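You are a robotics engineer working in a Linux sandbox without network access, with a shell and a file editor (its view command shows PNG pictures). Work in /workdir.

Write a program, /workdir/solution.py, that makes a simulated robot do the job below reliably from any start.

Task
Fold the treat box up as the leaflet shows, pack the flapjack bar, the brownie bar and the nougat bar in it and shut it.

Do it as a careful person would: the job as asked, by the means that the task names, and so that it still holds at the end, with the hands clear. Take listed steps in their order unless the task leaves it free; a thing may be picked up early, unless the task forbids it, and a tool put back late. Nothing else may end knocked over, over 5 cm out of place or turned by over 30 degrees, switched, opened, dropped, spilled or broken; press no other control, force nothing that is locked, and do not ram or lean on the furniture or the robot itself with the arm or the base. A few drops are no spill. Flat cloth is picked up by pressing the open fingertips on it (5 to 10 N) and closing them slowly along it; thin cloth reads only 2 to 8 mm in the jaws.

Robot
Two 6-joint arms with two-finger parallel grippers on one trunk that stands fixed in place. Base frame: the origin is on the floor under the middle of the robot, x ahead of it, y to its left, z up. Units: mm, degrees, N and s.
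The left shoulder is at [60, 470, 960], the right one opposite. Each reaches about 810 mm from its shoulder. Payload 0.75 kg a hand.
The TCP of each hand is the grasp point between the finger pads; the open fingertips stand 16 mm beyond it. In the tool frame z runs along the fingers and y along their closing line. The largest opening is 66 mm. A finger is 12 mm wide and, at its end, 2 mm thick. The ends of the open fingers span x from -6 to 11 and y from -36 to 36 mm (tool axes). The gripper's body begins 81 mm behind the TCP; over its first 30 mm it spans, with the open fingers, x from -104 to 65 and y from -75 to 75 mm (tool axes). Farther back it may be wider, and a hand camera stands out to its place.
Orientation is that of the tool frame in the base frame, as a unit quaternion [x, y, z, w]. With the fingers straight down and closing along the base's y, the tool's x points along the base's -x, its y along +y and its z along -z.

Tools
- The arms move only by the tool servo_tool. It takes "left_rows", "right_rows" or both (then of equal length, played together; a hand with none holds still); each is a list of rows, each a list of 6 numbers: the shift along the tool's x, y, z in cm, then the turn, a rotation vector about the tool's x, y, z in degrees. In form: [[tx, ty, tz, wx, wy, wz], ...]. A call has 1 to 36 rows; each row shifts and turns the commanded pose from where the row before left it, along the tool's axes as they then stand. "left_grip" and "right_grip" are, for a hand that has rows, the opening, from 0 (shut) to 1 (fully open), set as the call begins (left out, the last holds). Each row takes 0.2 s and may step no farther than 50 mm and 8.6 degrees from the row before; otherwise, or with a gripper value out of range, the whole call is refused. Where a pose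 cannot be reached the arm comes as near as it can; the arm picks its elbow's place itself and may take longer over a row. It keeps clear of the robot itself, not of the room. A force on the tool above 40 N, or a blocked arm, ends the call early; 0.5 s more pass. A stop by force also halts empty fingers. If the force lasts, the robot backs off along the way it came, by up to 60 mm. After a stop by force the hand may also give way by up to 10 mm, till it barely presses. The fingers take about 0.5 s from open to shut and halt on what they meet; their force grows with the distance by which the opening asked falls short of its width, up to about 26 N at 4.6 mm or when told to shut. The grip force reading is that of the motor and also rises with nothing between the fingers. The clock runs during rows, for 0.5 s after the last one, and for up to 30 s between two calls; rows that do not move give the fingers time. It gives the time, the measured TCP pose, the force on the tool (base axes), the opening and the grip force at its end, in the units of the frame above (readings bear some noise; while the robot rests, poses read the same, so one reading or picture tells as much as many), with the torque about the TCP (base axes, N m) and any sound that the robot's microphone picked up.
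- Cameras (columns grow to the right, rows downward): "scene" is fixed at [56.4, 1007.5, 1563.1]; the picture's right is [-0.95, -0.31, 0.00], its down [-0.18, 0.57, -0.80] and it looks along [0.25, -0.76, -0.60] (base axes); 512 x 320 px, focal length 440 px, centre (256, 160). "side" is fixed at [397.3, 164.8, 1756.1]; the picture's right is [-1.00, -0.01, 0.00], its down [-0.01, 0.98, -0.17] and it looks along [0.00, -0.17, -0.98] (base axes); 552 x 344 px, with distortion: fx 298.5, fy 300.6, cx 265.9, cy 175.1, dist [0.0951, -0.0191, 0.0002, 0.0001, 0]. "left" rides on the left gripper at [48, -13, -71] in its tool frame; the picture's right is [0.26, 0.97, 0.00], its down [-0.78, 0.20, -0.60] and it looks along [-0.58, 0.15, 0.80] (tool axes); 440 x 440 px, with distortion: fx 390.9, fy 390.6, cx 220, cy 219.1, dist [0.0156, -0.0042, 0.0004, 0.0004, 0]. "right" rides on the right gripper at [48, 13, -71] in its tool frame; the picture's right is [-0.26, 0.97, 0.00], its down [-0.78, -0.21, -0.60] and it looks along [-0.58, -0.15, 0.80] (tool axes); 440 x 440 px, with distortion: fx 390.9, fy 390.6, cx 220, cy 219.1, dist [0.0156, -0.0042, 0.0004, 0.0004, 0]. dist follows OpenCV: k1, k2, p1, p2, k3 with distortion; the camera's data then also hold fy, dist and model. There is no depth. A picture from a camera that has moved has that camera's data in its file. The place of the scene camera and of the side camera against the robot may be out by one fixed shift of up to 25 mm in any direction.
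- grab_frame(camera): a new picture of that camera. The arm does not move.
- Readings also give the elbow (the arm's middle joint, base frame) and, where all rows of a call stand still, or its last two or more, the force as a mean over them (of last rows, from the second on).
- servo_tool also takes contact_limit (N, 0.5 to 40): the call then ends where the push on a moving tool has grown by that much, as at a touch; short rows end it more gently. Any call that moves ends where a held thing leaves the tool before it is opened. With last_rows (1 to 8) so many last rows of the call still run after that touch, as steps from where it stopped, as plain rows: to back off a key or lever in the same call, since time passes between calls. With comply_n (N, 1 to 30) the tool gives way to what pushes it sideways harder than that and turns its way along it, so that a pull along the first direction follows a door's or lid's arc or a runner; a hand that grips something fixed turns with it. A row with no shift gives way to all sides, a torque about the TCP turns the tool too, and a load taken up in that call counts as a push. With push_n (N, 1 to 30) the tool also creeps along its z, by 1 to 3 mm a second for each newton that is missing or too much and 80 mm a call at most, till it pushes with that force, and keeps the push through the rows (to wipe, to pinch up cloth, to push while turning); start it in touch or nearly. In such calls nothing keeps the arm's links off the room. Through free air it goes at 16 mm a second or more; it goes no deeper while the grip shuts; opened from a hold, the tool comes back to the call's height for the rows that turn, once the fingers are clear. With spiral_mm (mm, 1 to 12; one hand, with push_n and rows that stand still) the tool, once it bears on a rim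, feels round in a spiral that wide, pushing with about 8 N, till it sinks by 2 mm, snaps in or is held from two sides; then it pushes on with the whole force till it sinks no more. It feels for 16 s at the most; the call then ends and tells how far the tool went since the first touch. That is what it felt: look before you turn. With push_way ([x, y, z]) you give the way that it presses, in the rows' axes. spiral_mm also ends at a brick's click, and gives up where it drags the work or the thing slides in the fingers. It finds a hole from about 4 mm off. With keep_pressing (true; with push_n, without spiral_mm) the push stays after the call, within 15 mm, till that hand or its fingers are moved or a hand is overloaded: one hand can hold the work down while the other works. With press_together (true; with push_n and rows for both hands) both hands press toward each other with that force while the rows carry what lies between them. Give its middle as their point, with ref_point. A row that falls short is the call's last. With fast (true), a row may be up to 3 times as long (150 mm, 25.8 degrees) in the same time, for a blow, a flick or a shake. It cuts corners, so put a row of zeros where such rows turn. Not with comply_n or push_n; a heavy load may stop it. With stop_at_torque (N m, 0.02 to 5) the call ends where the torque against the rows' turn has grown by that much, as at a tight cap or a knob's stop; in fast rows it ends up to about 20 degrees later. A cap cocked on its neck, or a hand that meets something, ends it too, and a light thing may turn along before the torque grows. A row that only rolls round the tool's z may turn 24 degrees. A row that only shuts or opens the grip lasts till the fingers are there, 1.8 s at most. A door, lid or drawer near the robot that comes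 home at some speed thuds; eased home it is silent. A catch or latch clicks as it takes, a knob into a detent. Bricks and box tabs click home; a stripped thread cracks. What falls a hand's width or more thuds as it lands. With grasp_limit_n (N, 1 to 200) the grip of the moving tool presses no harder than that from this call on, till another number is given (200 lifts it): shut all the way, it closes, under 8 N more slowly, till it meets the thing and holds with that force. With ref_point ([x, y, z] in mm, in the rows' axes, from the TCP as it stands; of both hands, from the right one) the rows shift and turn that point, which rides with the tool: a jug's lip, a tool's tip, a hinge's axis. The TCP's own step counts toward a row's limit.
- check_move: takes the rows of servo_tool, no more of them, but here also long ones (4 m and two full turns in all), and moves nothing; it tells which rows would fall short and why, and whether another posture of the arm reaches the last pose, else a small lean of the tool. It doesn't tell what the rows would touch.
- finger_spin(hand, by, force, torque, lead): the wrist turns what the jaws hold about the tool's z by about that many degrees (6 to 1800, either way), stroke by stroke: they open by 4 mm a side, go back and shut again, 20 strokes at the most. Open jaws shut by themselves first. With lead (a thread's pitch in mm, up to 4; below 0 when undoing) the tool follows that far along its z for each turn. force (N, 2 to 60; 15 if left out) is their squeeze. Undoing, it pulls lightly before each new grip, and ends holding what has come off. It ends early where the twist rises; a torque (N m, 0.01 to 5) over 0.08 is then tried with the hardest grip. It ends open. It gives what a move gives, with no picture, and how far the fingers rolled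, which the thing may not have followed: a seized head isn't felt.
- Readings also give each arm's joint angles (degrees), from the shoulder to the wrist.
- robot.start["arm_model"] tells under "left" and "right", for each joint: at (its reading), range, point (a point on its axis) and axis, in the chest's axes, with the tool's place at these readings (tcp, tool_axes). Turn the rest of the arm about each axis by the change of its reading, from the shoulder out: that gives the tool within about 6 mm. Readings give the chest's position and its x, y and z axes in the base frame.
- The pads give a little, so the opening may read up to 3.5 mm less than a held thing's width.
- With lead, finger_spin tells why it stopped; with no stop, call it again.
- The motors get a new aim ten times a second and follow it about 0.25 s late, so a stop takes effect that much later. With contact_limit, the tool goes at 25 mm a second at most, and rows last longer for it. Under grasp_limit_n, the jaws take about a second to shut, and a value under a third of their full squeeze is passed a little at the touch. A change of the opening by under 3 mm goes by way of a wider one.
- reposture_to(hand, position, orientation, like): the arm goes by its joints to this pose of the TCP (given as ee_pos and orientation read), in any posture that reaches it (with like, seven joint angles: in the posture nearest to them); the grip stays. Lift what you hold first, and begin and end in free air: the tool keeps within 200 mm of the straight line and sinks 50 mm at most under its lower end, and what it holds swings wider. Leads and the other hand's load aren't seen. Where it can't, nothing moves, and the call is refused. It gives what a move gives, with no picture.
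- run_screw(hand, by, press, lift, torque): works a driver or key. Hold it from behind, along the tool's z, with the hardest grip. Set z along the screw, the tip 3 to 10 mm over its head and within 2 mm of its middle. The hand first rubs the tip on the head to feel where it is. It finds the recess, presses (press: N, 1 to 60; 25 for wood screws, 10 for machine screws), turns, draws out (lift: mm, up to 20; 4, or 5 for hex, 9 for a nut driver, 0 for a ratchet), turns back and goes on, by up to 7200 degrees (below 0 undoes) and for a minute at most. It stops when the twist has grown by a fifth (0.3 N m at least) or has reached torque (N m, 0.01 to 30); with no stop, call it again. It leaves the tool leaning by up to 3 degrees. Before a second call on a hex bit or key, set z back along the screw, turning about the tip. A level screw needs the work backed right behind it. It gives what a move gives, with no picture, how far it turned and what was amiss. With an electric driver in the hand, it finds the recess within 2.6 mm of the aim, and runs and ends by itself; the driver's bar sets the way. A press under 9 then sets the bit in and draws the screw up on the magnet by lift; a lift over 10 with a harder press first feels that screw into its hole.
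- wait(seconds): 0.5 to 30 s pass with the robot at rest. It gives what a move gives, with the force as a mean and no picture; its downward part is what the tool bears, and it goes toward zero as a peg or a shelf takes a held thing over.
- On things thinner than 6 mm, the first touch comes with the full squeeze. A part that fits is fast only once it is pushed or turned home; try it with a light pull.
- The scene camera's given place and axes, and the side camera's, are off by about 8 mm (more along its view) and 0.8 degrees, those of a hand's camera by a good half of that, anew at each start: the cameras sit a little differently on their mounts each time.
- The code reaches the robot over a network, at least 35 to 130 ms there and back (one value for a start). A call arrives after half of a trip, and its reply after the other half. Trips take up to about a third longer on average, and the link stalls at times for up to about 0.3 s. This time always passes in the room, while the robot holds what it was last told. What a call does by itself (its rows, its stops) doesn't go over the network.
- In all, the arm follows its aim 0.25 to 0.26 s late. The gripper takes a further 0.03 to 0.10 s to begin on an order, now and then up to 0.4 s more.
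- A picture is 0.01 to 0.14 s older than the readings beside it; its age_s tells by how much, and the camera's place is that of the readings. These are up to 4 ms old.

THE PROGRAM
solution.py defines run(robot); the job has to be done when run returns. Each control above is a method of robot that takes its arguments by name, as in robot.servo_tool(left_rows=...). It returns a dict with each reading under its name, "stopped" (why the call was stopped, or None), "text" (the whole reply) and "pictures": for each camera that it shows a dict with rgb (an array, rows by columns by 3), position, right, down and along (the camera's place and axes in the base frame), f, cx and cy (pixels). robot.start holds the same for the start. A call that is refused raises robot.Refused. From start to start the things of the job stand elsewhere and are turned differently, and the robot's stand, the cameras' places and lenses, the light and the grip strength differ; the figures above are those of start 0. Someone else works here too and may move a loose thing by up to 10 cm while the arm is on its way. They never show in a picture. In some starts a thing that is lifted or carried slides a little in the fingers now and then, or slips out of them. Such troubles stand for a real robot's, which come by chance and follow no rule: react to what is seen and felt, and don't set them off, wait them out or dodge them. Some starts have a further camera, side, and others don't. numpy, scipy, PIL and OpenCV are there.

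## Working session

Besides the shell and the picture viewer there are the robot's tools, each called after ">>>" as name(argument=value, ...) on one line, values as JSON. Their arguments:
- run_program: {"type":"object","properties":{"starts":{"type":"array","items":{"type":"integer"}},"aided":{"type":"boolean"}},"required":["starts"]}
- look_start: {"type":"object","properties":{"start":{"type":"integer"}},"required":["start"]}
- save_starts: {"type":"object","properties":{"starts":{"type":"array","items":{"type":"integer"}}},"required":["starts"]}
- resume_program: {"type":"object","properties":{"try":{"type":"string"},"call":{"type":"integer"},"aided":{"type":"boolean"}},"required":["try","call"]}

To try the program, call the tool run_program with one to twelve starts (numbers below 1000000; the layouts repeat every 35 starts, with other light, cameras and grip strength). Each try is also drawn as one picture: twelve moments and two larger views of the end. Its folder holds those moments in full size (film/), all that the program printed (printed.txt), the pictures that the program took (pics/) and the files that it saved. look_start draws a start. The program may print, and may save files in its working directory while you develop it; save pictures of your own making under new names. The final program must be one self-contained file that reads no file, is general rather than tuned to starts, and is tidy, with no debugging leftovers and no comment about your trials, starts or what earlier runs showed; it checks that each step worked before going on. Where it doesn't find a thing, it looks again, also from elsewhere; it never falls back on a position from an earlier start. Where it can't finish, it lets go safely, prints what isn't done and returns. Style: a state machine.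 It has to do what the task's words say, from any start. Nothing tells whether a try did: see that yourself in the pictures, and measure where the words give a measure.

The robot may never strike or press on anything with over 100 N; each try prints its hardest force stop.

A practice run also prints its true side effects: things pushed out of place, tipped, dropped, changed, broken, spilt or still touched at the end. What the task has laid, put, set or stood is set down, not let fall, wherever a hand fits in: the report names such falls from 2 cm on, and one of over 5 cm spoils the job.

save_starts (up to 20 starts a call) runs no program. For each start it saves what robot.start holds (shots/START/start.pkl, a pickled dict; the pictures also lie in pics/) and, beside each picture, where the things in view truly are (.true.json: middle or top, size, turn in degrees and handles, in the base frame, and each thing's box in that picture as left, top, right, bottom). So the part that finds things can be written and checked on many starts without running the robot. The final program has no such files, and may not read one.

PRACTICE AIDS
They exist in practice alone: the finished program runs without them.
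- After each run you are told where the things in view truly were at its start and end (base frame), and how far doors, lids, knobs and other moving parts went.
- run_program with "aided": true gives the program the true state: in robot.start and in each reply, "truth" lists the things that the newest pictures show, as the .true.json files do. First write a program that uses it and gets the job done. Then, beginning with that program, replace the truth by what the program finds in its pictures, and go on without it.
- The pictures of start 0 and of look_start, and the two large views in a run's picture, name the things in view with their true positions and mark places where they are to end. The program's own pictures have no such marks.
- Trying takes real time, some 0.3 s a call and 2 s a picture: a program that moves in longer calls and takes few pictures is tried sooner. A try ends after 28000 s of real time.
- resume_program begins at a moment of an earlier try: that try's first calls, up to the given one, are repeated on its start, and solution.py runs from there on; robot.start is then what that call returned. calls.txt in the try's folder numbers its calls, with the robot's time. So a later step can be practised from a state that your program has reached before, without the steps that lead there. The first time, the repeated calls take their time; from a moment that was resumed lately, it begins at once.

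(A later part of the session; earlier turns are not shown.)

View /workdir/tmp/ends.png

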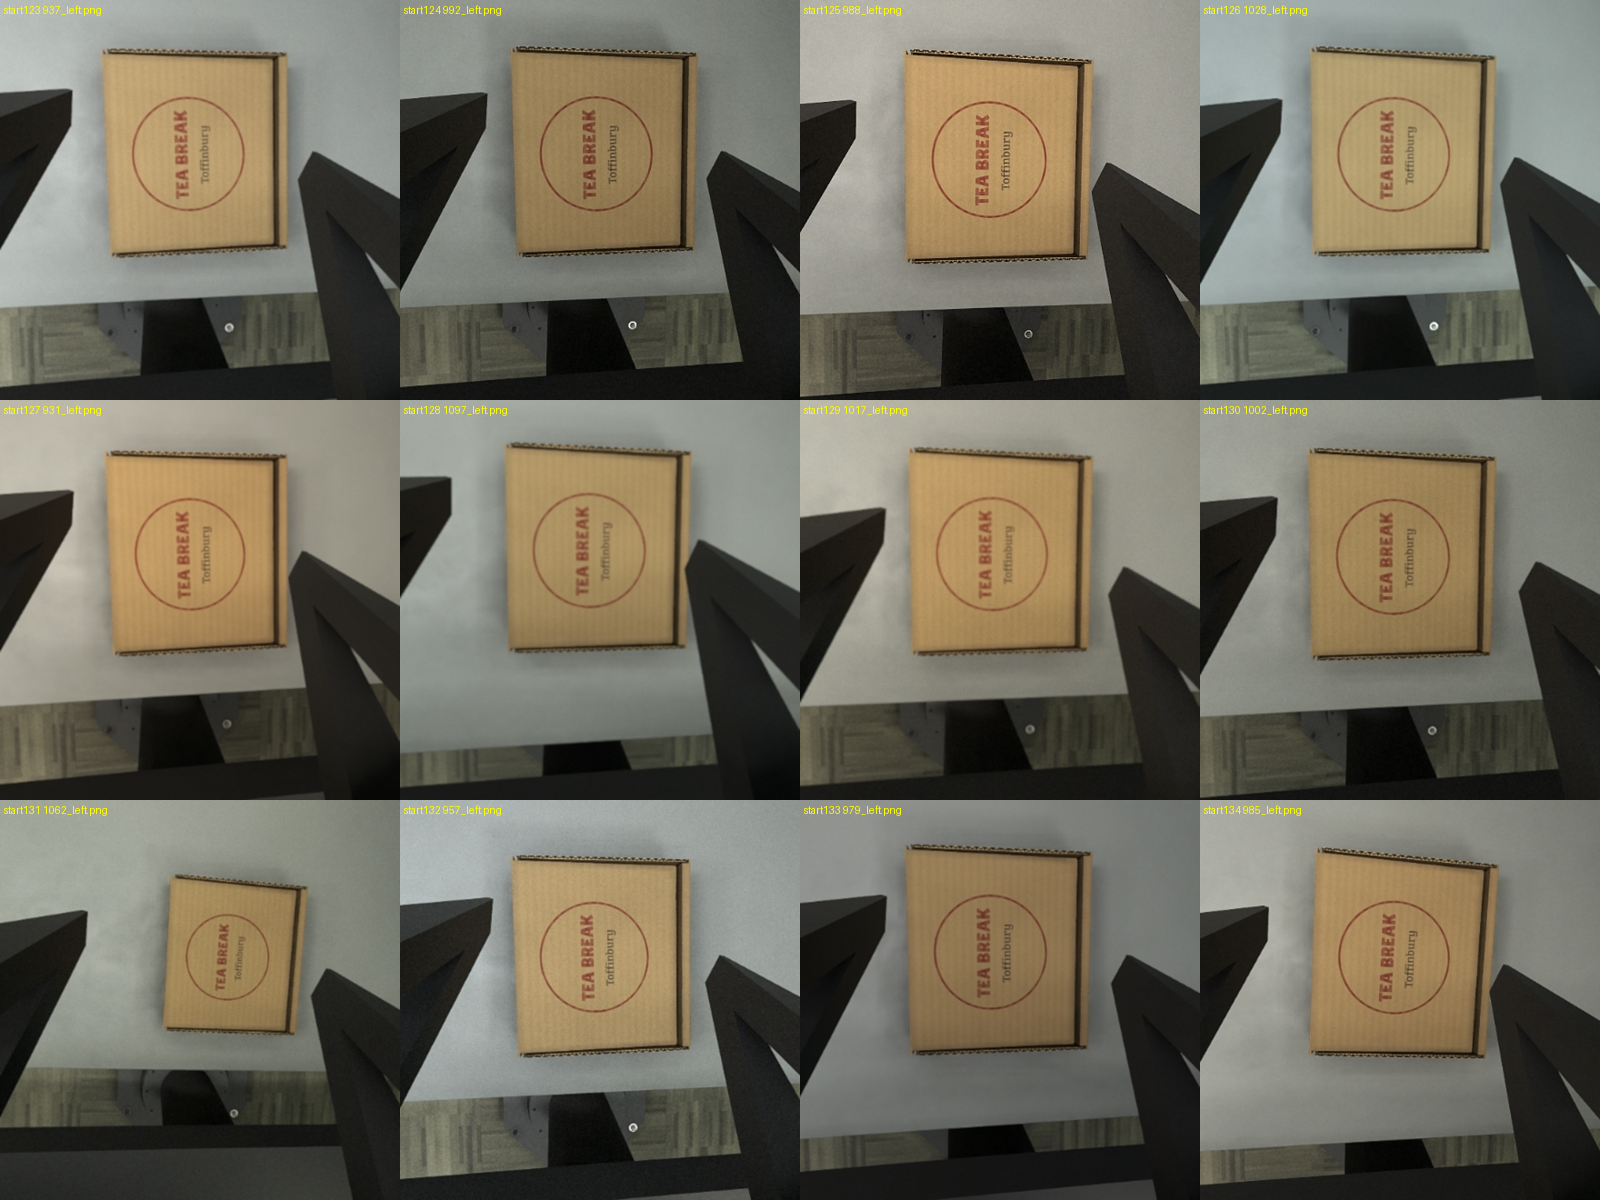

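>>> run_program(starts=[135,136,137,138,139,140,141,142,143,144,145,146])

```text
start 135: the program ran to its end; ended at 2026 s after 985 calls; force stops 0; side effects: none; picture: runs/086_start135/film.png
truly, at the start (base frame, mm): treat box middle [437.0, 109.0, 742.0], turned 8.0 degrees; flapjack bar middle [383.0, -61.0, 753.0], turned -8.0 degrees; treat box inside top [436.0, 111.0, 743.0], turned 8.0 degrees; brownie bar middle [512.0, -116.0, 750.0], turned 4.0 degrees; nougat bar middle [642.0, -153.0, 749.0], turned 18.0 degrees; treat box left back ear middle [301.0, 201.0, 741.0], turned to 0.0 degrees (shut 90.0, open 0.0); treat box left side middle [317.0, 92.0, 742.0], turned to 0.0 degrees (shut 90.0, open 0.0); treat box left front ear middle [334.0, -20.0, 741.0], turned to -0.0 degrees (shut 90.0, open 0.0); treat box back wall middle [420.0, 219.0, 741.0], turned to 0.0 degrees (shut 90.0, open 0.0); treat box inner wall middle [461.0, -54.0, 741.0], turned to 0.0 degrees (shut 90.0, open 0.0); treat box left lid wing middle [295.0, 310.0, 741.0], turned to 0.0 degrees (shut 90.0, open 0.0); treat box wall top middle [457.0, -27.0, 741.0], turned to 0.0 degrees (shut 90.0, open 0.0); treat box front wall middle [453.0, 0.0, 741.0], turned to -0.0 degrees (shut 90.0, open 0.0); treat box lid middle [405.0, 323.0, 741.0], turned to 0.0 degrees (shut 90.0, open 0.0); treat box right back ear middle [539.0, 236.0, 742.0], turned to 0.0 degrees (shut 90.0, open 0.0); treat box right side middle [556.0, 127.0, 742.0], turned to -0.0 degrees (shut 90.0, open 0.0)
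truly, at the end (base frame, mm): treat box middle [400.0, 26.0, 741.0], turned 0.0 degrees; flapjack bar middle [341.0, 32.0, 753.0], turned 90.0 degrees; treat box inside top [400.0, 28.0, 743.0], turned 0.0 degrees; brownie bar middle [404.0, 32.0, 753.0], turned 91.0 degrees; nougat bar middle [458.0, 30.0, 752.0], turned 90.0 degrees; thumb screw middle [515.0, 615.0, 763.0], turned 90.0 degrees; thumb screw middle [575.0, 615.0, 763.0], turned 90.0 degrees; treat box right back ear middle [470.0, 109.0, 766.0], turned to 89.4 degrees (shut 90.0, open 0.0); treat box back wall middle [400.0, 114.0, 766.0], turned to 87.5 degrees (shut 90.0, open 0.0); treat box left back ear middle [331.0, 109.0, 766.0], turned to 89.4 degrees (shut 90.0, open 0.0); treat box wall top middle [401.0, -58.0, 789.0], turned to 93.9 degrees (shut 90.0, open 0.0); box leaflet middle [787.0, 167.0, 873.0], turned -102.0 degrees; treat box right front ear middle [468.0, -57.0, 766.0], turned to 89.6 degrees (shut 90.0, open 0.0); treat box front wall middle [401.0, -61.0, 766.0], turned to 89.4 degrees (shut 90.0, open 0.0); parts pad middle [515.0, 690.0, 750.0], turned -90.0 degrees; treat box inner wall middle [401.0, -54.0, 765.0], turned to 85.3 degrees (shut 90.0, open 0.0)
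truly, parts that move: treat box left back ear turns from 90 (shut) to 0 (open) degrees: 0 at the start, -28.4 to 148.3 on the way, 89.4 at the end; treat box left side turns from 90 (shut) to 0 (open) degrees: 0 at the start, 0 to 147.7 on the way, 89.8 at the end; treat box left front ear turns from 90 (shut) to 0 (open) degrees: -0 at the start, -28.4 to 142.9 on the way, 89.6 at the end; treat box back wall turns from 90 (shut) to 0 (open) degrees: 0 at the start, -0.3 to 90.5 on the way, 87.5 at the end; treat box inner wall turns from 90 (shut) to 0 (open) degrees: 0 at the start, -0.1 to 108.7 on the way, 85.3 at the end; treat box left lid wing turns from 90 (shut) to 0 (open) degrees: 0 at the start, 0 to 163.5 on the way, 94.7 at the end; treat box wall top turns from 90 (shut) to 0 (open) degrees: 0 at the start, 0 to 98 on the way, 93.9 at the end; treat box front wall turns from 90 (shut) to 0 (open) degrees: -0 at the start, -0 to 90.6 on the way, 89.4 at the end

start 136: the program ran to its end; ended at 1850 s after 895 calls; force stops 0; side effects: none; picture: runs/086_start136/film.png
truly, at the start (base frame, mm): treat box middle [399.0, 112.0, 741.0], turned -12.0 degrees; flapjack bar middle [290.0, -172.0, 750.0], turned -91.0 degrees; treat box inside top [400.0, 114.0, 743.0], turned -12.0 degrees; brownie bar middle [417.0, -170.0, 750.0], turned -114.0 degrees; nougat bar middle [546.0, -222.0, 749.0], turned 148.0 degrees; treat box left side middle [281.0, 137.0, 741.0], turned to 0.0 degrees (shut 90.0, open 0.0); treat box front wall middle [376.0, 4.0, 741.0], turned to -0.0 degrees (shut 90.0, open 0.0); treat box left front ear middle [258.0, 27.0, 741.0], turned to -0.0 degrees (shut 90.0, open 0.0); treat box wall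 top middle [371.0, -23.0, 741.0], turned to -0.0 degrees (shut 90.0, open 0.0); treat box inner wall middle [365.0, -49.0, 741.0], turned to 0.0 degrees (shut 90.0, open 0.0); treat box back wall middle [423.0, 220.0, 741.0], turned to -0.0 degrees (shut 90.0, open 0.0); treat box left back ear middle [305.0, 245.0, 741.0], turned to 0.0 degrees (shut 90.0, open 0.0); treat box right side middle [517.0, 87.0, 741.0], turned to 0.0 degrees (shut 90.0, open 0.0); treat box right front ear middle [494.0, -23.0, 741.0], turned to -0.0 degrees (shut 90.0, open 0.0); treat box right back ear middle [540.0, 195.0, 741.0], turned to 0.0 degrees (shut 90.0, open 0.0); treat box lid middle [445.0, 323.0, 741.0], turned to 0.0 degrees (shut 90.0, open 0.0)
truly, at the end (base frame, mm): treat box middle [408.0, 24.0, 741.0], turned 0.0 degrees; flapjack bar middle [350.0, 33.0, 753.0], turned -90.0 degrees; treat box inside top [408.0, 26.0, 743.0], turned 0.0 degrees; brownie bar middle [411.0, 35.0, 753.0], turned 90.0 degrees; nougat bar middle [469.0, 30.0, 752.0], turned 89.0 degrees; thumb screw middle [475.0, 515.0, 763.0], turned 90.0 degrees; thumb screw middle [415.0, 515.0, 763.0], turned 90.0 degrees; parts pad middle [415.0, 590.0, 750.0], turned -90.0 degrees; camera cover middle [443.0, 620.0, 755.0], turned -90.0 degrees; treat box right back ear middle [478.0, 107.0, 766.0], turned to 89.4 degrees (shut 90.0, open 0.0); treat box back wall middle [408.0, 112.0, 766.0], turned to 87.5 degrees (shut 90.0, open 0.0); face plate middle [340.0, 620.0, 761.0], turned -90.0 degrees; treat box left back ear middle [339.0, 108.0, 766.0], turned to 89.4 degrees (shut 90.0, open 0.0); box leaflet middle [677.0, 71.0, 873.0], turned -93.0 degrees; treat box wall top middle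 [407.0, -59.0, 789.0], turned to 93.1 degrees (shut 90.0, open 0.0); treat box right front ear middle [474.0, -60.0, 766.0], turned to 89.6 degrees (shut 90.0, open 0.0)
truly, parts that move: treat box left side turns from 90 (shut) to 0 (open) degrees: 0 at the start, 0 to 143 on the way, 89.7 at the end; treat box front wall turns from 90 (shut) to 0 (open) degrees: -0 at the start, -0 to 90.6 on the way, 89.4 at the end; treat box left front ear turns from 90 (shut) to 0 (open) degrees: -0 at the start, -19.9 to 143.3 on the way, 89.6 at the end; treat box wall top turns from 90 (shut) to 0 (open) degrees: -0 at the start, -0 to 97.8 on the way, 93.1 at the end; treat box inner wall turns from 90 (shut) to 0 (open) degrees: 0 at the start, -0.1 to 110.1 on the way, 86.1 at the end; treat box back wall turns from 90 (shut) to 0 (open) degrees: -0 at the start, -0.3 to 90.5 on the way, 87.5 at the end; treat box left back ear turns from 90 (shut) to 0 (open) degrees: 0 at the start, -19.8 to 152.6 on the way, 89.4 at the end; treat box right side turns from 90 (shut) to 0 (open) degrees: 0 at the start, 0 to 146.8 on the way, 89.8 at the end

start 137: the program ran to its end; ended at 2345 s after 1135 calls; force stops 0; side effects: none; picture: runs/086_start137/film.png
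truly, at the start (base frame, mm): treat box middle [386.0, 169.0, 741.0], turned 3.0 degrees; flapjack bar middle [358.0, -123.0, 750.0], turned 159.0 degrees; treat box inside top [386.0, 170.0, 743.0], turned 3.0 degrees; brownie bar middle [534.0, -185.0, 750.0], turned 59.0 degrees; nougat bar middle [524.0, -75.0, 749.0], turned -160.0 degrees; treat box inner wall middle [394.0, 4.0, 741.0], turned to -0.0 degrees (shut 90.0, open 0.0); treat box wall top middle [393.0, 31.0, 741.0], turned to -0.0 degrees (shut 90.0, open 0.0); treat box left side middle [265.0, 163.0, 741.0], turned to 0.0 degrees (shut 90.0, open 0.0); treat box left front ear middle [271.0, 50.0, 741.0], turned to -0.0 degrees (shut 90.0, open 0.0); treat box front wall middle [391.0, 58.0, 741.0], turned to -0.0 degrees (shut 90.0, open 0.0); treat box left back ear middle [260.0, 273.0, 741.0], turned to 0.0 degrees (shut 90.0, open 0.0); treat box back wall middle [380.0, 279.0, 741.0], turned to -0.0 degrees (shut 90.0, open 0.0); treat box right side middle [506.0, 174.0, 741.0], turned to 0.0 degrees (shut 90.0, open 0.0); treat box right front ear middle [512.0, 62.0, 741.0], turned to -0.0 degrees (shut 90.0, open 0.0); treat box right back ear middle [501.0, 285.0, 741.0], turned to 0.0 degrees (shut 90.0, open 0.0); treat box lid middle [375.0, 385.0, 741.0], turned to 0.0 degrees (shut 90.0, open 0.0)
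truly, at the end (base frame, mm): treat box middle [409.0, 9.0, 741.0], turned 0.0 degrees; flapjack bar middle [350.0, 14.0, 753.0], turned 90.0 degrees; treat box inside top [409.0, 11.0, 743.0], turned 0.0 degrees; brownie bar middle [411.0, 21.0, 753.0], turned 90.0 degrees; nougat bar middle [466.0, 18.0, 752.0], turned -90.0 degrees; thumb screw middle [465.0, 565.0, 763.0], turned 90.0 degrees; thumb screw middle [525.0, 565.0, 763.0], turned 90.0 degrees; box leaflet middle [740.0, 185.0, 873.0], turned -88.0 degrees; parts pad middle [465.0, 640.0, 750.0], turned -90.0 degrees; treat box right back ear middle [479.0, 93.0, 766.0], turned to 89.4 degrees (shut 90.0, open 0.0); treat box back wall middle [409.0, 97.0, 766.0], turned to 87.5 degrees (shut 90.0, open 0.0); treat box wall top middle [409.0, -74.0, 789.0], turned to 93.6 degrees (shut 90.0, open 0.0); camera cover middle [493.0, 670.0, 755.0], turned -90.0 degrees; face plate middle [390.0, 670.0, 761.0], turned -90.0 degrees; treat box front wall middle [409.0, -78.0, 766.0], turned to 89.4 degrees (shut 90.0, open 0.0); treat box inner wall middle [409.0, -70.0, 765.0], turned to 85.6 degrees (shut 90.0, open 0.0)
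truly, parts that move: treat box inner wall turns from 90 (shut) to 0 (open) degrees: -0 at the start, -0 to 110 on the way, 85.6 at the end; treat box wall top turns from 90 (shut) to 0 (open) degrees: -0 at the start, -0 to 97.6 on the way, 93.6 at the end; treat box left side turns from 90 (shut) to 0 (open) degrees: 0 at the start, 0 to 149.2 on the way, 89.7 at the end; treat box left front ear turns from 90 (shut) to 0 (open) degrees: -0 at the start, -38.8 to 140.1 on the way, 89.6 at the end; treat box front wall turns from 90 (shut) to 0 (open) degrees: -0 at the start, -0.1 to 90.6 on the way, 89.4 at the end; treat box left back ear turns from 90 (shut) to 0 (open) degrees: 0 at the start, -38.7 to 150 on the way, 89.4 at the end; treat box back wall turns from 90 (shut) to 0 (open) degrees: -0 at the start, -0.3 to 90.5 on the way, 87.5 at the end; treat box right side turns from 90 (shut) to 0 (open) degrees: 0 at the start, 0 to 146.8 on the way, 89.7 at the end

start 138: the program ran to its end; ended at 1845 s after 876 calls; force stops 0; side effects: none; picture: runs/086_start138/film.png
truly, at the start (base frame, mm): treat box middle [399.0, 50.0, 741.0], turned 8.0 degrees; flapjack bar middle [302.0, -222.0, 750.0], turned -78.0 degrees; treat box inside top [399.0, 52.0, 743.0], turned 8.0 degrees; brownie bar middle [428.0, -182.0, 750.0], turned 100.0 degrees; nougat bar middle [510.0, -220.0, 749.0], turned 74.0 degrees; treat box back wall middle [384.0, 160.0, 741.0], turned to -0.0 degrees (shut 90.0, open 0.0); treat box left back ear middle [265.0, 143.0, 741.0], turned to 0.0 degrees (shut 90.0, open 0.0); treat box left side middle [279.0, 34.0, 741.0], turned to 0.0 degrees (shut 90.0, open 0.0); treat box lid middle [370.0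, 264.0, 741.0], turned to 0.0 degrees (shut 90.0, open 0.0); treat box left lid wing middle [260.0, 253.0, 741.0], turned to 0.0 degrees (shut 90.0, open 0.0); treat box right back ear middle [504.0, 176.0, 741.0], turned to 0.0 degrees (shut 90.0, open 0.0); treat box front wall middle [414.0, -60.0, 741.0], turned to -0.0 degrees (shut 90.0, open 0.0); treat box right side middle [519.0, 66.0, 741.0], turned to 0.0 degrees (shut 90.0, open 0.0); treat box left front ear middle [295.0, -78.0, 741.0], turned to -0.0 degrees (shut 90.0, open 0.0); treat box wall top middle [418.0, -87.0, 741.0], turned to -0.0 degrees (shut 90.0, open 0.0); treat box inner wall middle [421.0, -113.0, 741.0], turned to 0.0 degrees (shut 90.0, open 0.0)
truly, at the end (base frame, mm): treat box middle [402.0, 9.0, 741.0], turned -1.0 degrees; flapjack bar middle [345.0, 22.0, 753.0], turned -91.0 degrees; treat box inside top [402.0, 11.0, 743.0], turned -1.0 degrees; brownie bar middle [404.0, 16.0, 753.0], turned 89.0 degrees; nougat bar middle [462.0, 14.0, 752.0], turned 89.0 degrees; thumb screw middle [475.0, 515.0, 763.0], turned 90.0 degrees; thumb screw middle [415.0, 515.0, 763.0], turned 90.0 degrees; parts pad middle [415.0, 590.0, 750.0], turned -90.0 degrees; camera cover middle [443.0, 620.0, 755.0], turned -90.0 degrees; box leaflet middle [680.0, 116.0, 873.0], turned -85.0 degrees; face plate middle [340.0, 620.0, 761.0], turned -90.0 degrees; treat box right back ear middle [473.0, 92.0, 766.0], turned to 89.4 degrees (shut 90.0, open 0.0); treat box back wall middle [403.0, 97.0, 766.0], turned to 87.5 degrees (shut 90.0, open 0.0); treat box wall top middle [401.0, -74.0, 789.0], turned to 93.5 degrees (shut 90.0, open 0.0); treat box right front ear middle [468.0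, -75.0, 766.0], turned to 89.6 degrees (shut 90.0, open 0.0); treat box front wall middle [401.0, -78.0, 766.0], turned to 89.4 degrees (shut 90.0, open 0.0)
truly, parts that move: treat box back wall turns from 90 (shut) to 0 (open) degrees: -0 at the start, -0.5 to 90.5 on the way, 87.5 at the end; treat box left back ear turns from 90 (shut) to 0 (open) degrees: 0 at the start, -27.9 to 150.4 on the way, 89.4 at the end; treat box left side turns from 90 (shut) to 0 (open) degrees: 0 at the start, 0 to 146.6 on the way, 89.8 at the end; treat box lid turns from 90 (shut) to 0 (open) degrees: 0 at the start, -0.5 to 94.7 on the way, 94.7 at the end; treat box left lid wing turns from 90 (shut) to 0 (open) degrees: 0 at the start, 0 to 164.2 on the way, 95.4 at the end; treat box right back ear turns from 90 (shut) to 0 (open) degrees: 0 at the start, -34.6 to 154.2 on the way, 89.4 at the end; treat box front wall turns from 90 (shut) to 0 (open) degrees: -0 at the start, -0 to 90.6 on the way, 89.4 at the end; treat box right side turns from 90 (shut) to 0 (open) degrees: 0 at the start, 0 to 148.1 on the way, 89.8 at the end

start 139: the program ran to its end; ended at 1931 s after 947 calls; force stops 0; side effects: none; picture: runs/086_start139/film.png
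truly, at the start (base frame, mm): treat box middle [375.0, 82.0, 742.0], turned -22.0 degrees; flapjack bar middle [319.0, -158.0, 752.0], turned 19.0 degrees; treat box inside top [376.0, 83.0, 743.0], turned -22.0 degrees; brownie bar middle [635.0, -184.0, 750.0], turned 121.0 degrees; nougat bar middle [489.0, -184.0, 749.0], turned 20.0 degrees; treat box front wall middle [333.0, -21.0, 742.0], turned to -0.0 degrees (shut 90.0, open 0.0); treat box wall top middle [322.0, -46.0, 742.0], turned to -0.0 degrees (shut 90.0, open 0.0); treat box left side middle [263.0, 127.0, 742.0], turned to -0.0 degrees (shut 90.0, open 0.0); treat box inner wall middle [312.0, -71.0, 741.0], turned to -0.0 degrees (shut 90.0, open 0.0); treat box left front ear middle [221.0, 23.0, 742.0], turned to 0.0 degrees (shut 90.0, open 0.0); treat box right side middle [487.0, 36.0, 742.0], turned to -0.0 degrees (shut 90.0, open 0.0); treat box back wall middle [417.0, 184.0, 742.0], turned to -0.0 degrees (shut 90.0, open 0.0); treat box right front ear middle [444.0, -68.0, 742.0], turned to 0.0 degrees (shut 90.0, open 0.0); treat box left back ear middle [305.0, 229.0, 742.0], turned to 0.0 degrees (shut 90.0, open 0.0); treat box right back ear middle [528.0, 138.0, 742.0], turned to 0.0 degrees (shut 90.0, open 0.0); treat box lid middle [457.0, 282.0, 741.0], turned to 0.0 degrees (shut 90.0, open 0.0)
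truly, at the end (base frame, mm): treat box middle [406.0, 28.0, 741.0], turned 0.0 degrees; flapjack bar middle [349.0, 37.0, 753.0], turned -89.0 degrees; treat box inside top [406.0, 30.0, 743.0], turned 0.0 degrees; brownie bar middle [410.0, 33.0, 753.0], turned -90.0 degrees; nougat bar middle [467.0, 36.0, 752.0], turned 90.0 degrees; thumb screw middle [475.0, 515.0, 763.0], turned 90.0 degrees; thumb screw middle [415.0, 515.0, 763.0], turned 90.0 degrees; box leaflet middle [699.0, 182.0, 873.0], turned -88.0 degrees; light switch rocker middle [836.0, -436.0, 1193.0], turned to 7.0 degrees (shut -7.0, open 7.0); second light switch rocker middle [836.0, -463.0, 1193.0], turned to 7.0 degrees (shut -7.0, open 7.0); parts pad middle [415.0, 590.0, 750.0], turned -90.0 degrees; camera cover middle [443.0, 620.0, 755.0], turned -90.0 degrees; treat box right back ear middle [476.0, 112.0, 766.0], turned to 89.4 degrees (shut 90.0, open 0.0); treat box back wall middle [407.0, 116.0, 766.0], turned to 87.5 degrees (shut 90.0, open 0.0); face plate middle [340.0, 620.0, 761.0], turned -90.0 degrees; treat box left back ear middle [337.0, 112.0, 766.0], turned to 89.4 degrees (shut 90.0, open 0.0)
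truly, parts that move: treat box front wall turns from 90 (shut) to 0 (open) degrees: -0 at the start, -0.1 to 90.7 on the way, 89.4 at the end; treat box wall top turns from 90 (shut) to 0 (open) degrees: -0 at the start, -0 to 97.6 on the way, 93.4 at the end; treat box left side turns from 90 (shut) to 0 (open) degrees: -0 at the start, -0 to 145.8 on the way, 89.8 at the end; treat box inner wall turns from 90 (shut) to 0 (open) degrees: -0 at the start, -0 to 108.4 on the way, 85.8 at the end; treat box left front ear turns from 90 (shut) to 0 (open) degrees: 0 at the start, -23.8 to 146.7 on the way, 89.6 at the end; treat box right side turns from 90 (shut) to 0 (open) degrees: -0 at the start, -0 to 146.3 on the way, 89.8 at the end; treat box back wall turns from 90 (shut) to 0 (open) degrees: -0 at the start, -0.3 to 90.5 on the way, 87.5 at the end; treat box right front ear turns from 90 (shut) to 0 (open) degrees: 0 at the start, -27.6 to 149.6 on the way, 89.6 at the end

start 140: the program ran to its end; ended at 1925 s after 937 calls; force stops 1, the hardest at 40 N; side effects: none; picture: runs/086_start140/film.png
truly, at the start (base frame, mm): treat box middle [395.0, 78.0, 742.0], turned -17.0 degrees; flapjack bar middle [302.0, -172.0, 750.0], turned -92.0 degrees; treat box inside top [395.0, 79.0, 743.0], turned -17.0 degrees; brownie bar middle [437.0, -185.0, 750.0], turned 74.0 degrees; nougat bar middle [547.0, -144.0, 749.0], turned -97.0 degrees; treat box inner wall middle [347.0, -80.0, 742.0], turned to 0.0 degrees (shut 90.0, open 0.0); treat box left side middle [279.0, 112.0, 742.0], turned to -0.0 degrees (shut 90.0, open 0.0); treat box wall top middle [355.0, -55.0, 742.0], turned to 0.0 degrees (shut 90.0, open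 0.0); treat box left front ear middle [247.0, 5.0, 742.0], turned to 0.0 degrees (shut 90.0, open 0.0); treat box right front ear middle [478.0, -65.0, 742.0], turned to 0.0 degrees (shut 90.0, open 0.0); treat box front wall middle [363.0, -28.0, 742.0], turned to 0.0 degrees (shut 90.0, open 0.0); treat box left back ear middle [311.0, 218.0, 742.0], turned to -0.0 degrees (shut 90.0, open 0.0); treat box back wall middle [427.0, 184.0, 742.0], turned to -0.1 degrees (shut 90.0, open 0.0); treat box right side middle [510.0, 43.0, 742.0], turned to -0.0 degrees (shut 90.0, open 0.0); treat box left lid wing middle [352.0, 320.0, 741.0], turned to 0.0 degrees (shut 90.0, open 0.0); treat box lid middle [457.0, 285.0, 741.0], turned to 0.1 degrees (shut 90.0, open 0.0)
truly, at the end (base frame, mm): treat box middle [409.0, 12.0, 741.0], turned 1.0 degrees; flapjack bar middle [349.0, 20.0, 753.0], turned -88.0 degrees; treat box inside top [409.0, 14.0, 743.0], turned 1.0 degrees; brownie bar middle [410.0, 17.0, 753.0], turned -88.0 degrees; nougat bar middle [468.0, 17.0, 752.0], turned -88.0 degrees; thumb screw middle [465.0, 565.0, 763.0], turned 90.0 degrees; thumb screw middle [525.0, 565.0, 763.0], turned 90.0 degrees; box leaflet middle [705.0, 149.0, 873.0], turned -92.0 degrees; treat box right back ear middle [476.0, 97.0, 766.0], turned to 89.4 degrees (shut 90.0, open 0.0); parts pad middle [465.0, 640.0, 750.0], turned -90.0 degrees; treat box back wall middle [407.0, 100.0, 766.0], turned to 87.5 degrees (shut 90.0, open 0.0); treat box wall top middle [411.0, -71.0, 789.0], turned to 93.2 degrees (shut 90.0, open 0.0); camera cover middle [493.0, 670.0, 755.0], turned -90.0 degrees; face plate middle [390.0, 670.0, 761.0], turned -90.0 degrees; treat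 box right front ear middle [478.0, -70.0, 766.0], turned to 89.6 degrees (shut 90.0, open 0.0); treat box front wall middle [411.0, -75.0, 766.0], turned to 89.4 degrees (shut 90.0, open 0.0)
truly, parts that move: treat box inner wall turns from 90 (shut) to 0 (open) degrees: 0 at the start, -0.2 to 110.3 on the way, 85.9 at the end; treat box left side turns from 90 (shut) to 0 (open) degrees: -0 at the start, -0 to 142.6 on the way, 89.8 at the end; treat box wall top turns from 90 (shut) to 0 (open) degrees: 0 at the start, 0 to 97.9 on the way, 93.2 at the end; treat box left front ear turns from 90 (shut) to 0 (open) degrees: 0 at the start, -18.4 to 149.5 on the way, 89.6 at the end; treat box right front ear turns from 90 (shut) to 0 (open) degrees: 0 at the start, -29.9 to 152.8 on the way, 89.6 at the end; treat box front wall turns from 90 (shut) to 0 (open) degrees: 0 at the start, -0.1 to 91 on the way, 89.4 at the end; treat box left back ear turns from 90 (shut) to 0 (open) degrees: -0 at the start, -18.4 to 153.3 on the way, 89.4 at the end; treat box back wall turns from 90 (shut) to 0 (open) degrees: -0.1 at the start, -0.2 to 90.5 on the way, 87.5 at the end

start 141: the program ran to its end; ended at 1736 s after 870 calls; force stops 0; side effects: none; picture: runs/086_start141/film.png
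truly, at the start (base frame, mm): treat box middle [438.0, 97.0, 742.0], turned -9.0 degrees; flapjack bar middle [343.0, -253.0, 750.0], turned 97.0 degrees; treat box inside top [438.0, 98.0, 743.0], turned -9.0 degrees; brownie bar middle [490.0, -240.0, 750.0], turned -64.0 degrees; nougat bar middle [610.0, -207.0, 749.0], turned 119.0 degrees; treat box left front ear middle [302.0, 4.0, 742.0], turned to 0.1 degrees (shut 90.0, open 0.0); treat box left side middle [319.0, 115.0, 742.0], turned to -0.0 degrees (shut 90.0, open 0.0); treat box front wall middle [421.0, -13.0, 742.0], turned to 0.1 degrees (shut 90.0, open 0.0); treat box wall top middle [417.0, -40.0, 742.0], turned to -0.0 degrees (shut 90.0, open 0.0); treat box inner wall middle [413.0, -66.0, 742.0], turned to -0.0 degrees (shut 90.0, open 0.0); treat box left back ear middle [336.0, 224.0, 742.0], turned to 0.0 degrees (shut 90.0, open 0.0); treat box back wall middle [455.0, 206.0, 742.0], turned to 0.5 degrees (shut 90.0, open 0.0); treat box right front ear middle [540.0, -33.0, 742.0], turned to 0.2 degrees (shut 90.0, open 0.0); treat box right side middle [557.0, 78.0, 742.0], turned to 0.0 degrees (shut 90.0, open 0.0); treat box right back ear middle [574.0, 187.0, 742.0], turned to 0.0 degrees (shut 90.0, open 0.0); treat box left lid wing middle [363.0, 330.0, 744.0], turned to -0.0 degrees (shut 90.0, open 0.0)
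truly, at the end (base frame, mm): treat box middle [407.0, 16.0, 741.0], turned 0.0 degrees; flapjack bar middle [350.0, 26.0, 753.0], turned 90.0 degrees; treat box inside top [407.0, 17.0, 743.0], turned 0.0 degrees; brownie bar middle [412.0, 22.0, 753.0], turned -91.0 degrees; nougat bar middle [467.0, 21.0, 752.0], turned -91.0 degrees; thumb screw middle [465.0, 465.0, 763.0], turned 90.0 degrees; thumb screw middle [525.0, 465.0, 763.0], turned 90.0 degrees; parts pad middle [465.0, 540.0, 750.0], turned -90.0 degrees; camera cover middle [493.0, 570.0, 755.0], turned -90.0 degrees; face plate middle [390.0, 570.0, 761.0], turned -90.0 degrees; treat box right back ear middle [478.0, 98.0, 766.0], turned to 89.4 degrees (shut 90.0, open 0.0); treat box back wall middle [408.0, 103.0, 766.0], turned to 87.5 degrees (shut 90.0, open 0.0); treat box wall top middle [407.0, -68.0, 789.0], turned to 93.6 degrees (shut 90.0, open 0.0); treat box right front ear middle [474.0, -68.0, 766.0], turned to 89.6 degrees (shut 90.0, open 0.0); treat box left back ear middle [339.0, 100.0, 766.0], turned to 89.4 degrees (shut 90.0, open 0.0); treat box front wall middle [407.0, -71.0, 766.0], turned to 89.4 degrees (shut 90.0, open 0.0)
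truly, parts that move: treat box left front ear turns from 90 (shut) to 0 (open) degrees: 0.1 at the start, -22.1 to 143.4 on the way, 89.6 at the end; treat box left side turns from 90 (shut) to 0 (open) degrees: -0 at the start, -0 to 144 on the way, 89.8 at the end; treat box front wall turns from 90 (shut) to 0 (open) degrees: 0.1 at the start, -0.1 to 90.6 on the way, 89.4 at the end; treat box wall top turns from 90 (shut) to 0 (open) degrees: -0 at the start, -0 to 98.3 on the way, 93.6 at the end; treat box inner wall turns from 90 (shut) to 0 (open) degrees: -0 at the start, -0.1 to 108.8 on the way, 85.6 at the end; treat box left back ear turns from 90 (shut) to 0 (open) degrees: 0 at the start, -22 to 152.7 on the way, 89.4 at the end; treat box back wall turns from 90 (shut) to 0 (open) degrees: 0.5 at the start, -0.2 to 90.5 on the way, 87.5 at the end; treat box right front ear turns from 90 (shut) to 0 (open) degrees: 0.2 at the start, -27.9 to 152.9 on the way, 89.6 at the end

start 142: the program ran to its end; ended at 1999 s after 992 calls; force stops 0; side effects: none; picture: runs/086_start142/film.png
truly, at the start (base frame, mm): treat box middle [476.0, 96.0, 741.0], turned 5.0 degrees; flapjack bar middle [307.0, -146.0, 750.0], turned 97.0 degrees; treat box inside top [476.0, 97.0, 743.0], turned 5.0 degrees; brownie bar middle [466.0, -139.0, 752.0], turned 83.0 degrees; nougat bar middle [565.0, -124.0, 751.0], turned 110.0 degrees; treat box left side middle [355.0, 86.0, 741.0], turned to -0.0 degrees (shut 90.0, open 0.0); treat box left front ear middle [365.0, -26.0, 742.0], turned to -0.0 degrees (shut 90.0, open 0.0); treat box left back ear middle [346.0, 195.0, 741.0], turned to 0.0 degrees (shut 90.0, open 0.0);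 treat box front wall middle [485.0, -15.0, 742.0], turned to 0.0 degrees (shut 90.0, open 0.0); treat box back wall middle [466.0, 206.0, 741.0], turned to -0.0 degrees (shut 90.0, open 0.0); treat box inner wall middle [489.0, -69.0, 741.0], turned to -0.0 degrees (shut 90.0, open 0.0); treat box wall top middle [487.0, -42.0, 742.0], turned to -0.0 degrees (shut 90.0, open 0.0); treat box left lid wing middle [347.0, 305.0, 741.0], turned to 0.0 degrees (shut 90.0, open 0.0); treat box right side middle [596.0, 106.0, 741.0], turned to 0.0 degrees (shut 90.0, open 0.0); treat box lid middle [458.0, 311.0, 741.0], turned to 0.0 degrees (shut 90.0, open 0.0); treat box right front ear middle [605.0, -6.0, 741.0], turned to -0.0 degrees (shut 90.0, open 0.0)
truly, at the end (base frame, mm): treat box middle [408.0, 14.0, 741.0], turned 0.0 degrees; flapjack bar middle [350.0, 20.0, 753.0], turned 90.0 degrees; treat box inside top [408.0, 16.0, 743.0], turned 0.0 degrees; brownie bar middle [413.0, 19.0, 753.0], turned 91.0 degrees; nougat bar middle [467.0, 18.0, 752.0], turned 91.0 degrees; thumb screw middle [465.0, 565.0, 763.0], turned 90.0 degrees; thumb screw middle [525.0, 565.0, 763.0], turned 90.0 degrees; treat box right back ear middle [478.0, 98.0, 766.0], turned to 89.4 degrees (shut 90.0, open 0.0); parts pad middle [465.0, 640.0, 750.0], turned -90.0 degrees; treat box back wall middle [408.0, 102.0, 766.0], turned to 87.5 degrees (shut 90.0, open 0.0); treat box wall top middle [408.0, -69.0, 789.0], turned to 93.4 degrees (shut 90.0, open 0.0); camera cover middle [493.0, 670.0, 755.0], turned -90.0 degrees; face plate middle [390.0, 670.0, 761.0], turned -90.0 degrees; treat box left back ear middle [339.0, 98.0, 766.0], turned to 89.5 degrees (shut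 90.0, open 0.0); treat box front wall middle [408.0, -72.0, 766.0], turned to 89.4 degrees (shut 90.0, open 0.0); treat box inner wall middle [408.0, -65.0, 766.0], turned to 85.7 degrees (shut 90.0, open 0.0)
truly, parts that move: treat box left side turns from 90 (shut) to 0 (open) degrees: -0 at the start, -0 to 142.7 on the way, 89.8 at the end; treat box left front ear turns from 90 (shut) to 0 (open) degrees: -0 at the start, -18.6 to 144.3 on the way, 89.6 at the end; treat box left back ear turns from 90 (shut) to 0 (open) degrees: 0 at the start, -18.6 to 159.6 on the way, 89.5 at the end; treat box front wall turns from 90 (shut) to 0 (open) degrees: 0 at the start, -0.1 to 91.1 on the way, 89.4 at the end; treat box back wall turns from 90 (shut) to 0 (open) degrees: -0 at the start, -1.4 to 90.6 on the way, 87.5 at the end; treat box inner wall turns from 90 (shut) to 0 (open) degrees: -0 at the start, -0.1 to 108.1 on the way, 85.7 at the end; treat box wall top turns from 90 (shut) to 0 (open) degrees: -0 at the start, -0 to 97.3 on the way, 93.4 at the end; treat box left lid wing turns from 90 (shut) to 0 (open) degrees: 0 at the start, 0 to 158.2 on the way, 90.8 at the end

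start 143: the program ran to its end; ended at 1759 s after 869 calls; force stops 0; side effects: none; picture: runs/086_start143/film.png
truly, at the start (base frame, mm): treat box middle [417.0, 235.0, 742.0], turned 18.0 degrees; flapjack bar middle [399.0, -23.0, 750.0], turned -167.0 degrees; treat box inside top [417.0, 236.0, 743.0], turned 18.0 degrees; brownie bar middle [568.0, -5.0, 750.0], turned -160.0 degrees; nougat bar middle [588.0, -110.0, 749.0], turned -131.0 degrees; treat box left front ear middle [338.0, 90.0, 742.0], turned to 0.2 degrees (shut 90.0, open 0.0); treat box left side middle [303.0, 197.0, 742.0], turned to 0.0 degrees (shut 90.0, open 0.0); treat box left back ear middle [268.0, 302.0, 742.0], turned to 0.0 degrees (shut 90.0, open 0.0); treat box front wall middle [452.0, 129.0, 742.0], turned to 0.1 degrees (shut 90.0, open 0.0); treat box wall top middle [460.0, 103.0, 742.0], turned to 0.1 degrees (shut 90.0, open 0.0); treat box inner wall middle [469.0, 78.0, 742.0], turned to 0.1 degrees (shut 90.0, open 0.0); treat box back wall middle [383.0, 340.0, 742.0], turned to 0.5 degrees (shut 90.0, open 0.0); treat box left lid wing middle [244.0, 409.0, 744.0], turned to -0.0 degrees (shut 90.0, open 0.0)
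truly, at the end (base frame, mm): treat box middle [411.0, 19.0, 741.0], turned 1.0 degrees; flapjack bar middle [353.0, 20.0, 753.0], turned 90.0 degrees; treat box inside top [411.0, 21.0, 743.0], turned 1.0 degrees; brownie bar middle [417.0, 19.0, 753.0], turned -89.0 degrees; nougat bar middle [471.0, 22.0, 752.0], turned -90.0 degrees; thumb screw middle [465.0, 615.0, 763.0], turned 90.0 degrees; thumb screw middle [525.0, 615.0, 763.0], turned 90.0 degrees; treat box right back ear middle [480.0, 103.0, 766.0], turned to 89.4 degrees (shut 90.0, open 0.0); treat box back wall middle [410.0, 107.0, 766.0], turned to 87.5 degrees (shut 90.0, open 0.0); box leaflet middle [761.0, 169.0, 873.0], turned -87.0 degrees; treat box wall top middle [412.0, -64.0, 789.0], turned to 93.4 degrees (shut 90.0, open 0.0); treat box left back ear middle [341.0, 102.0, 766.0], turned to 89.4 degrees (shut 90.0, open 0.0); treat box right front ear middle [479.0, -64.0, 766.0], turned to 89.6 degrees (shut 90.0, open 0.0); treat box front wall middle [412.0, -68.0, 766.0], turned to 89.4 degrees (shut 90.0, open 0.0); treat box inner wall middle [412.0, -61.0, 766.0], turned to 85.7 degrees (shut 90.0, open 0.0); parts pad middle [465.0, 690.0, 750.0], turned -90.0 degrees
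truly, parts that move: treat box left front ear turns from 90 (shut) to 0 (open) degrees: 0.2 at the start, -25 to 146.8 on the way, 89.6 at the end; treat box left side turns from 90 (shut) to 0 (open) degrees: 0 at the start, 0 to 144.9 on the way, 89.8 at the end; treat box left back ear turns from 90 (shut) to 0 (open) degrees: 0 at the start, -25 to 150 on the way, 89.4 at the end; treat box front wall turns from 90 (shut) to 0 (open) degrees: 0.1 at the start, -0.1 to 90.8 on the way, 89.4 at the end; treat box wall top turns from 90 (shut) to 0 (open) degrees: 0.1 at the start, -0.2 to 97.5 on the way, 93.4 at the end; treat box inner wall turns from 90 (shut) to 0 (open) degrees: 0.1 at the start, 0.1 to 109.5 on the way, 85.7 at the end; treat box back wall turns from 90 (shut) to 0 (open) degrees: 0.5 at the start, -0.2 to 90.5 on the way, 87.5 at the end; treat box left lid wing turns from 90 (shut) to 0 (open) degrees: -0 at the start, -0 to 162.8 on the way, 94.8 at the end

start 144: the program ran to its end; ended at 2138 s after 1038 calls; force stops 1, the hardest at 40 N; side effects: none; picture: runs/086_start144/film.png
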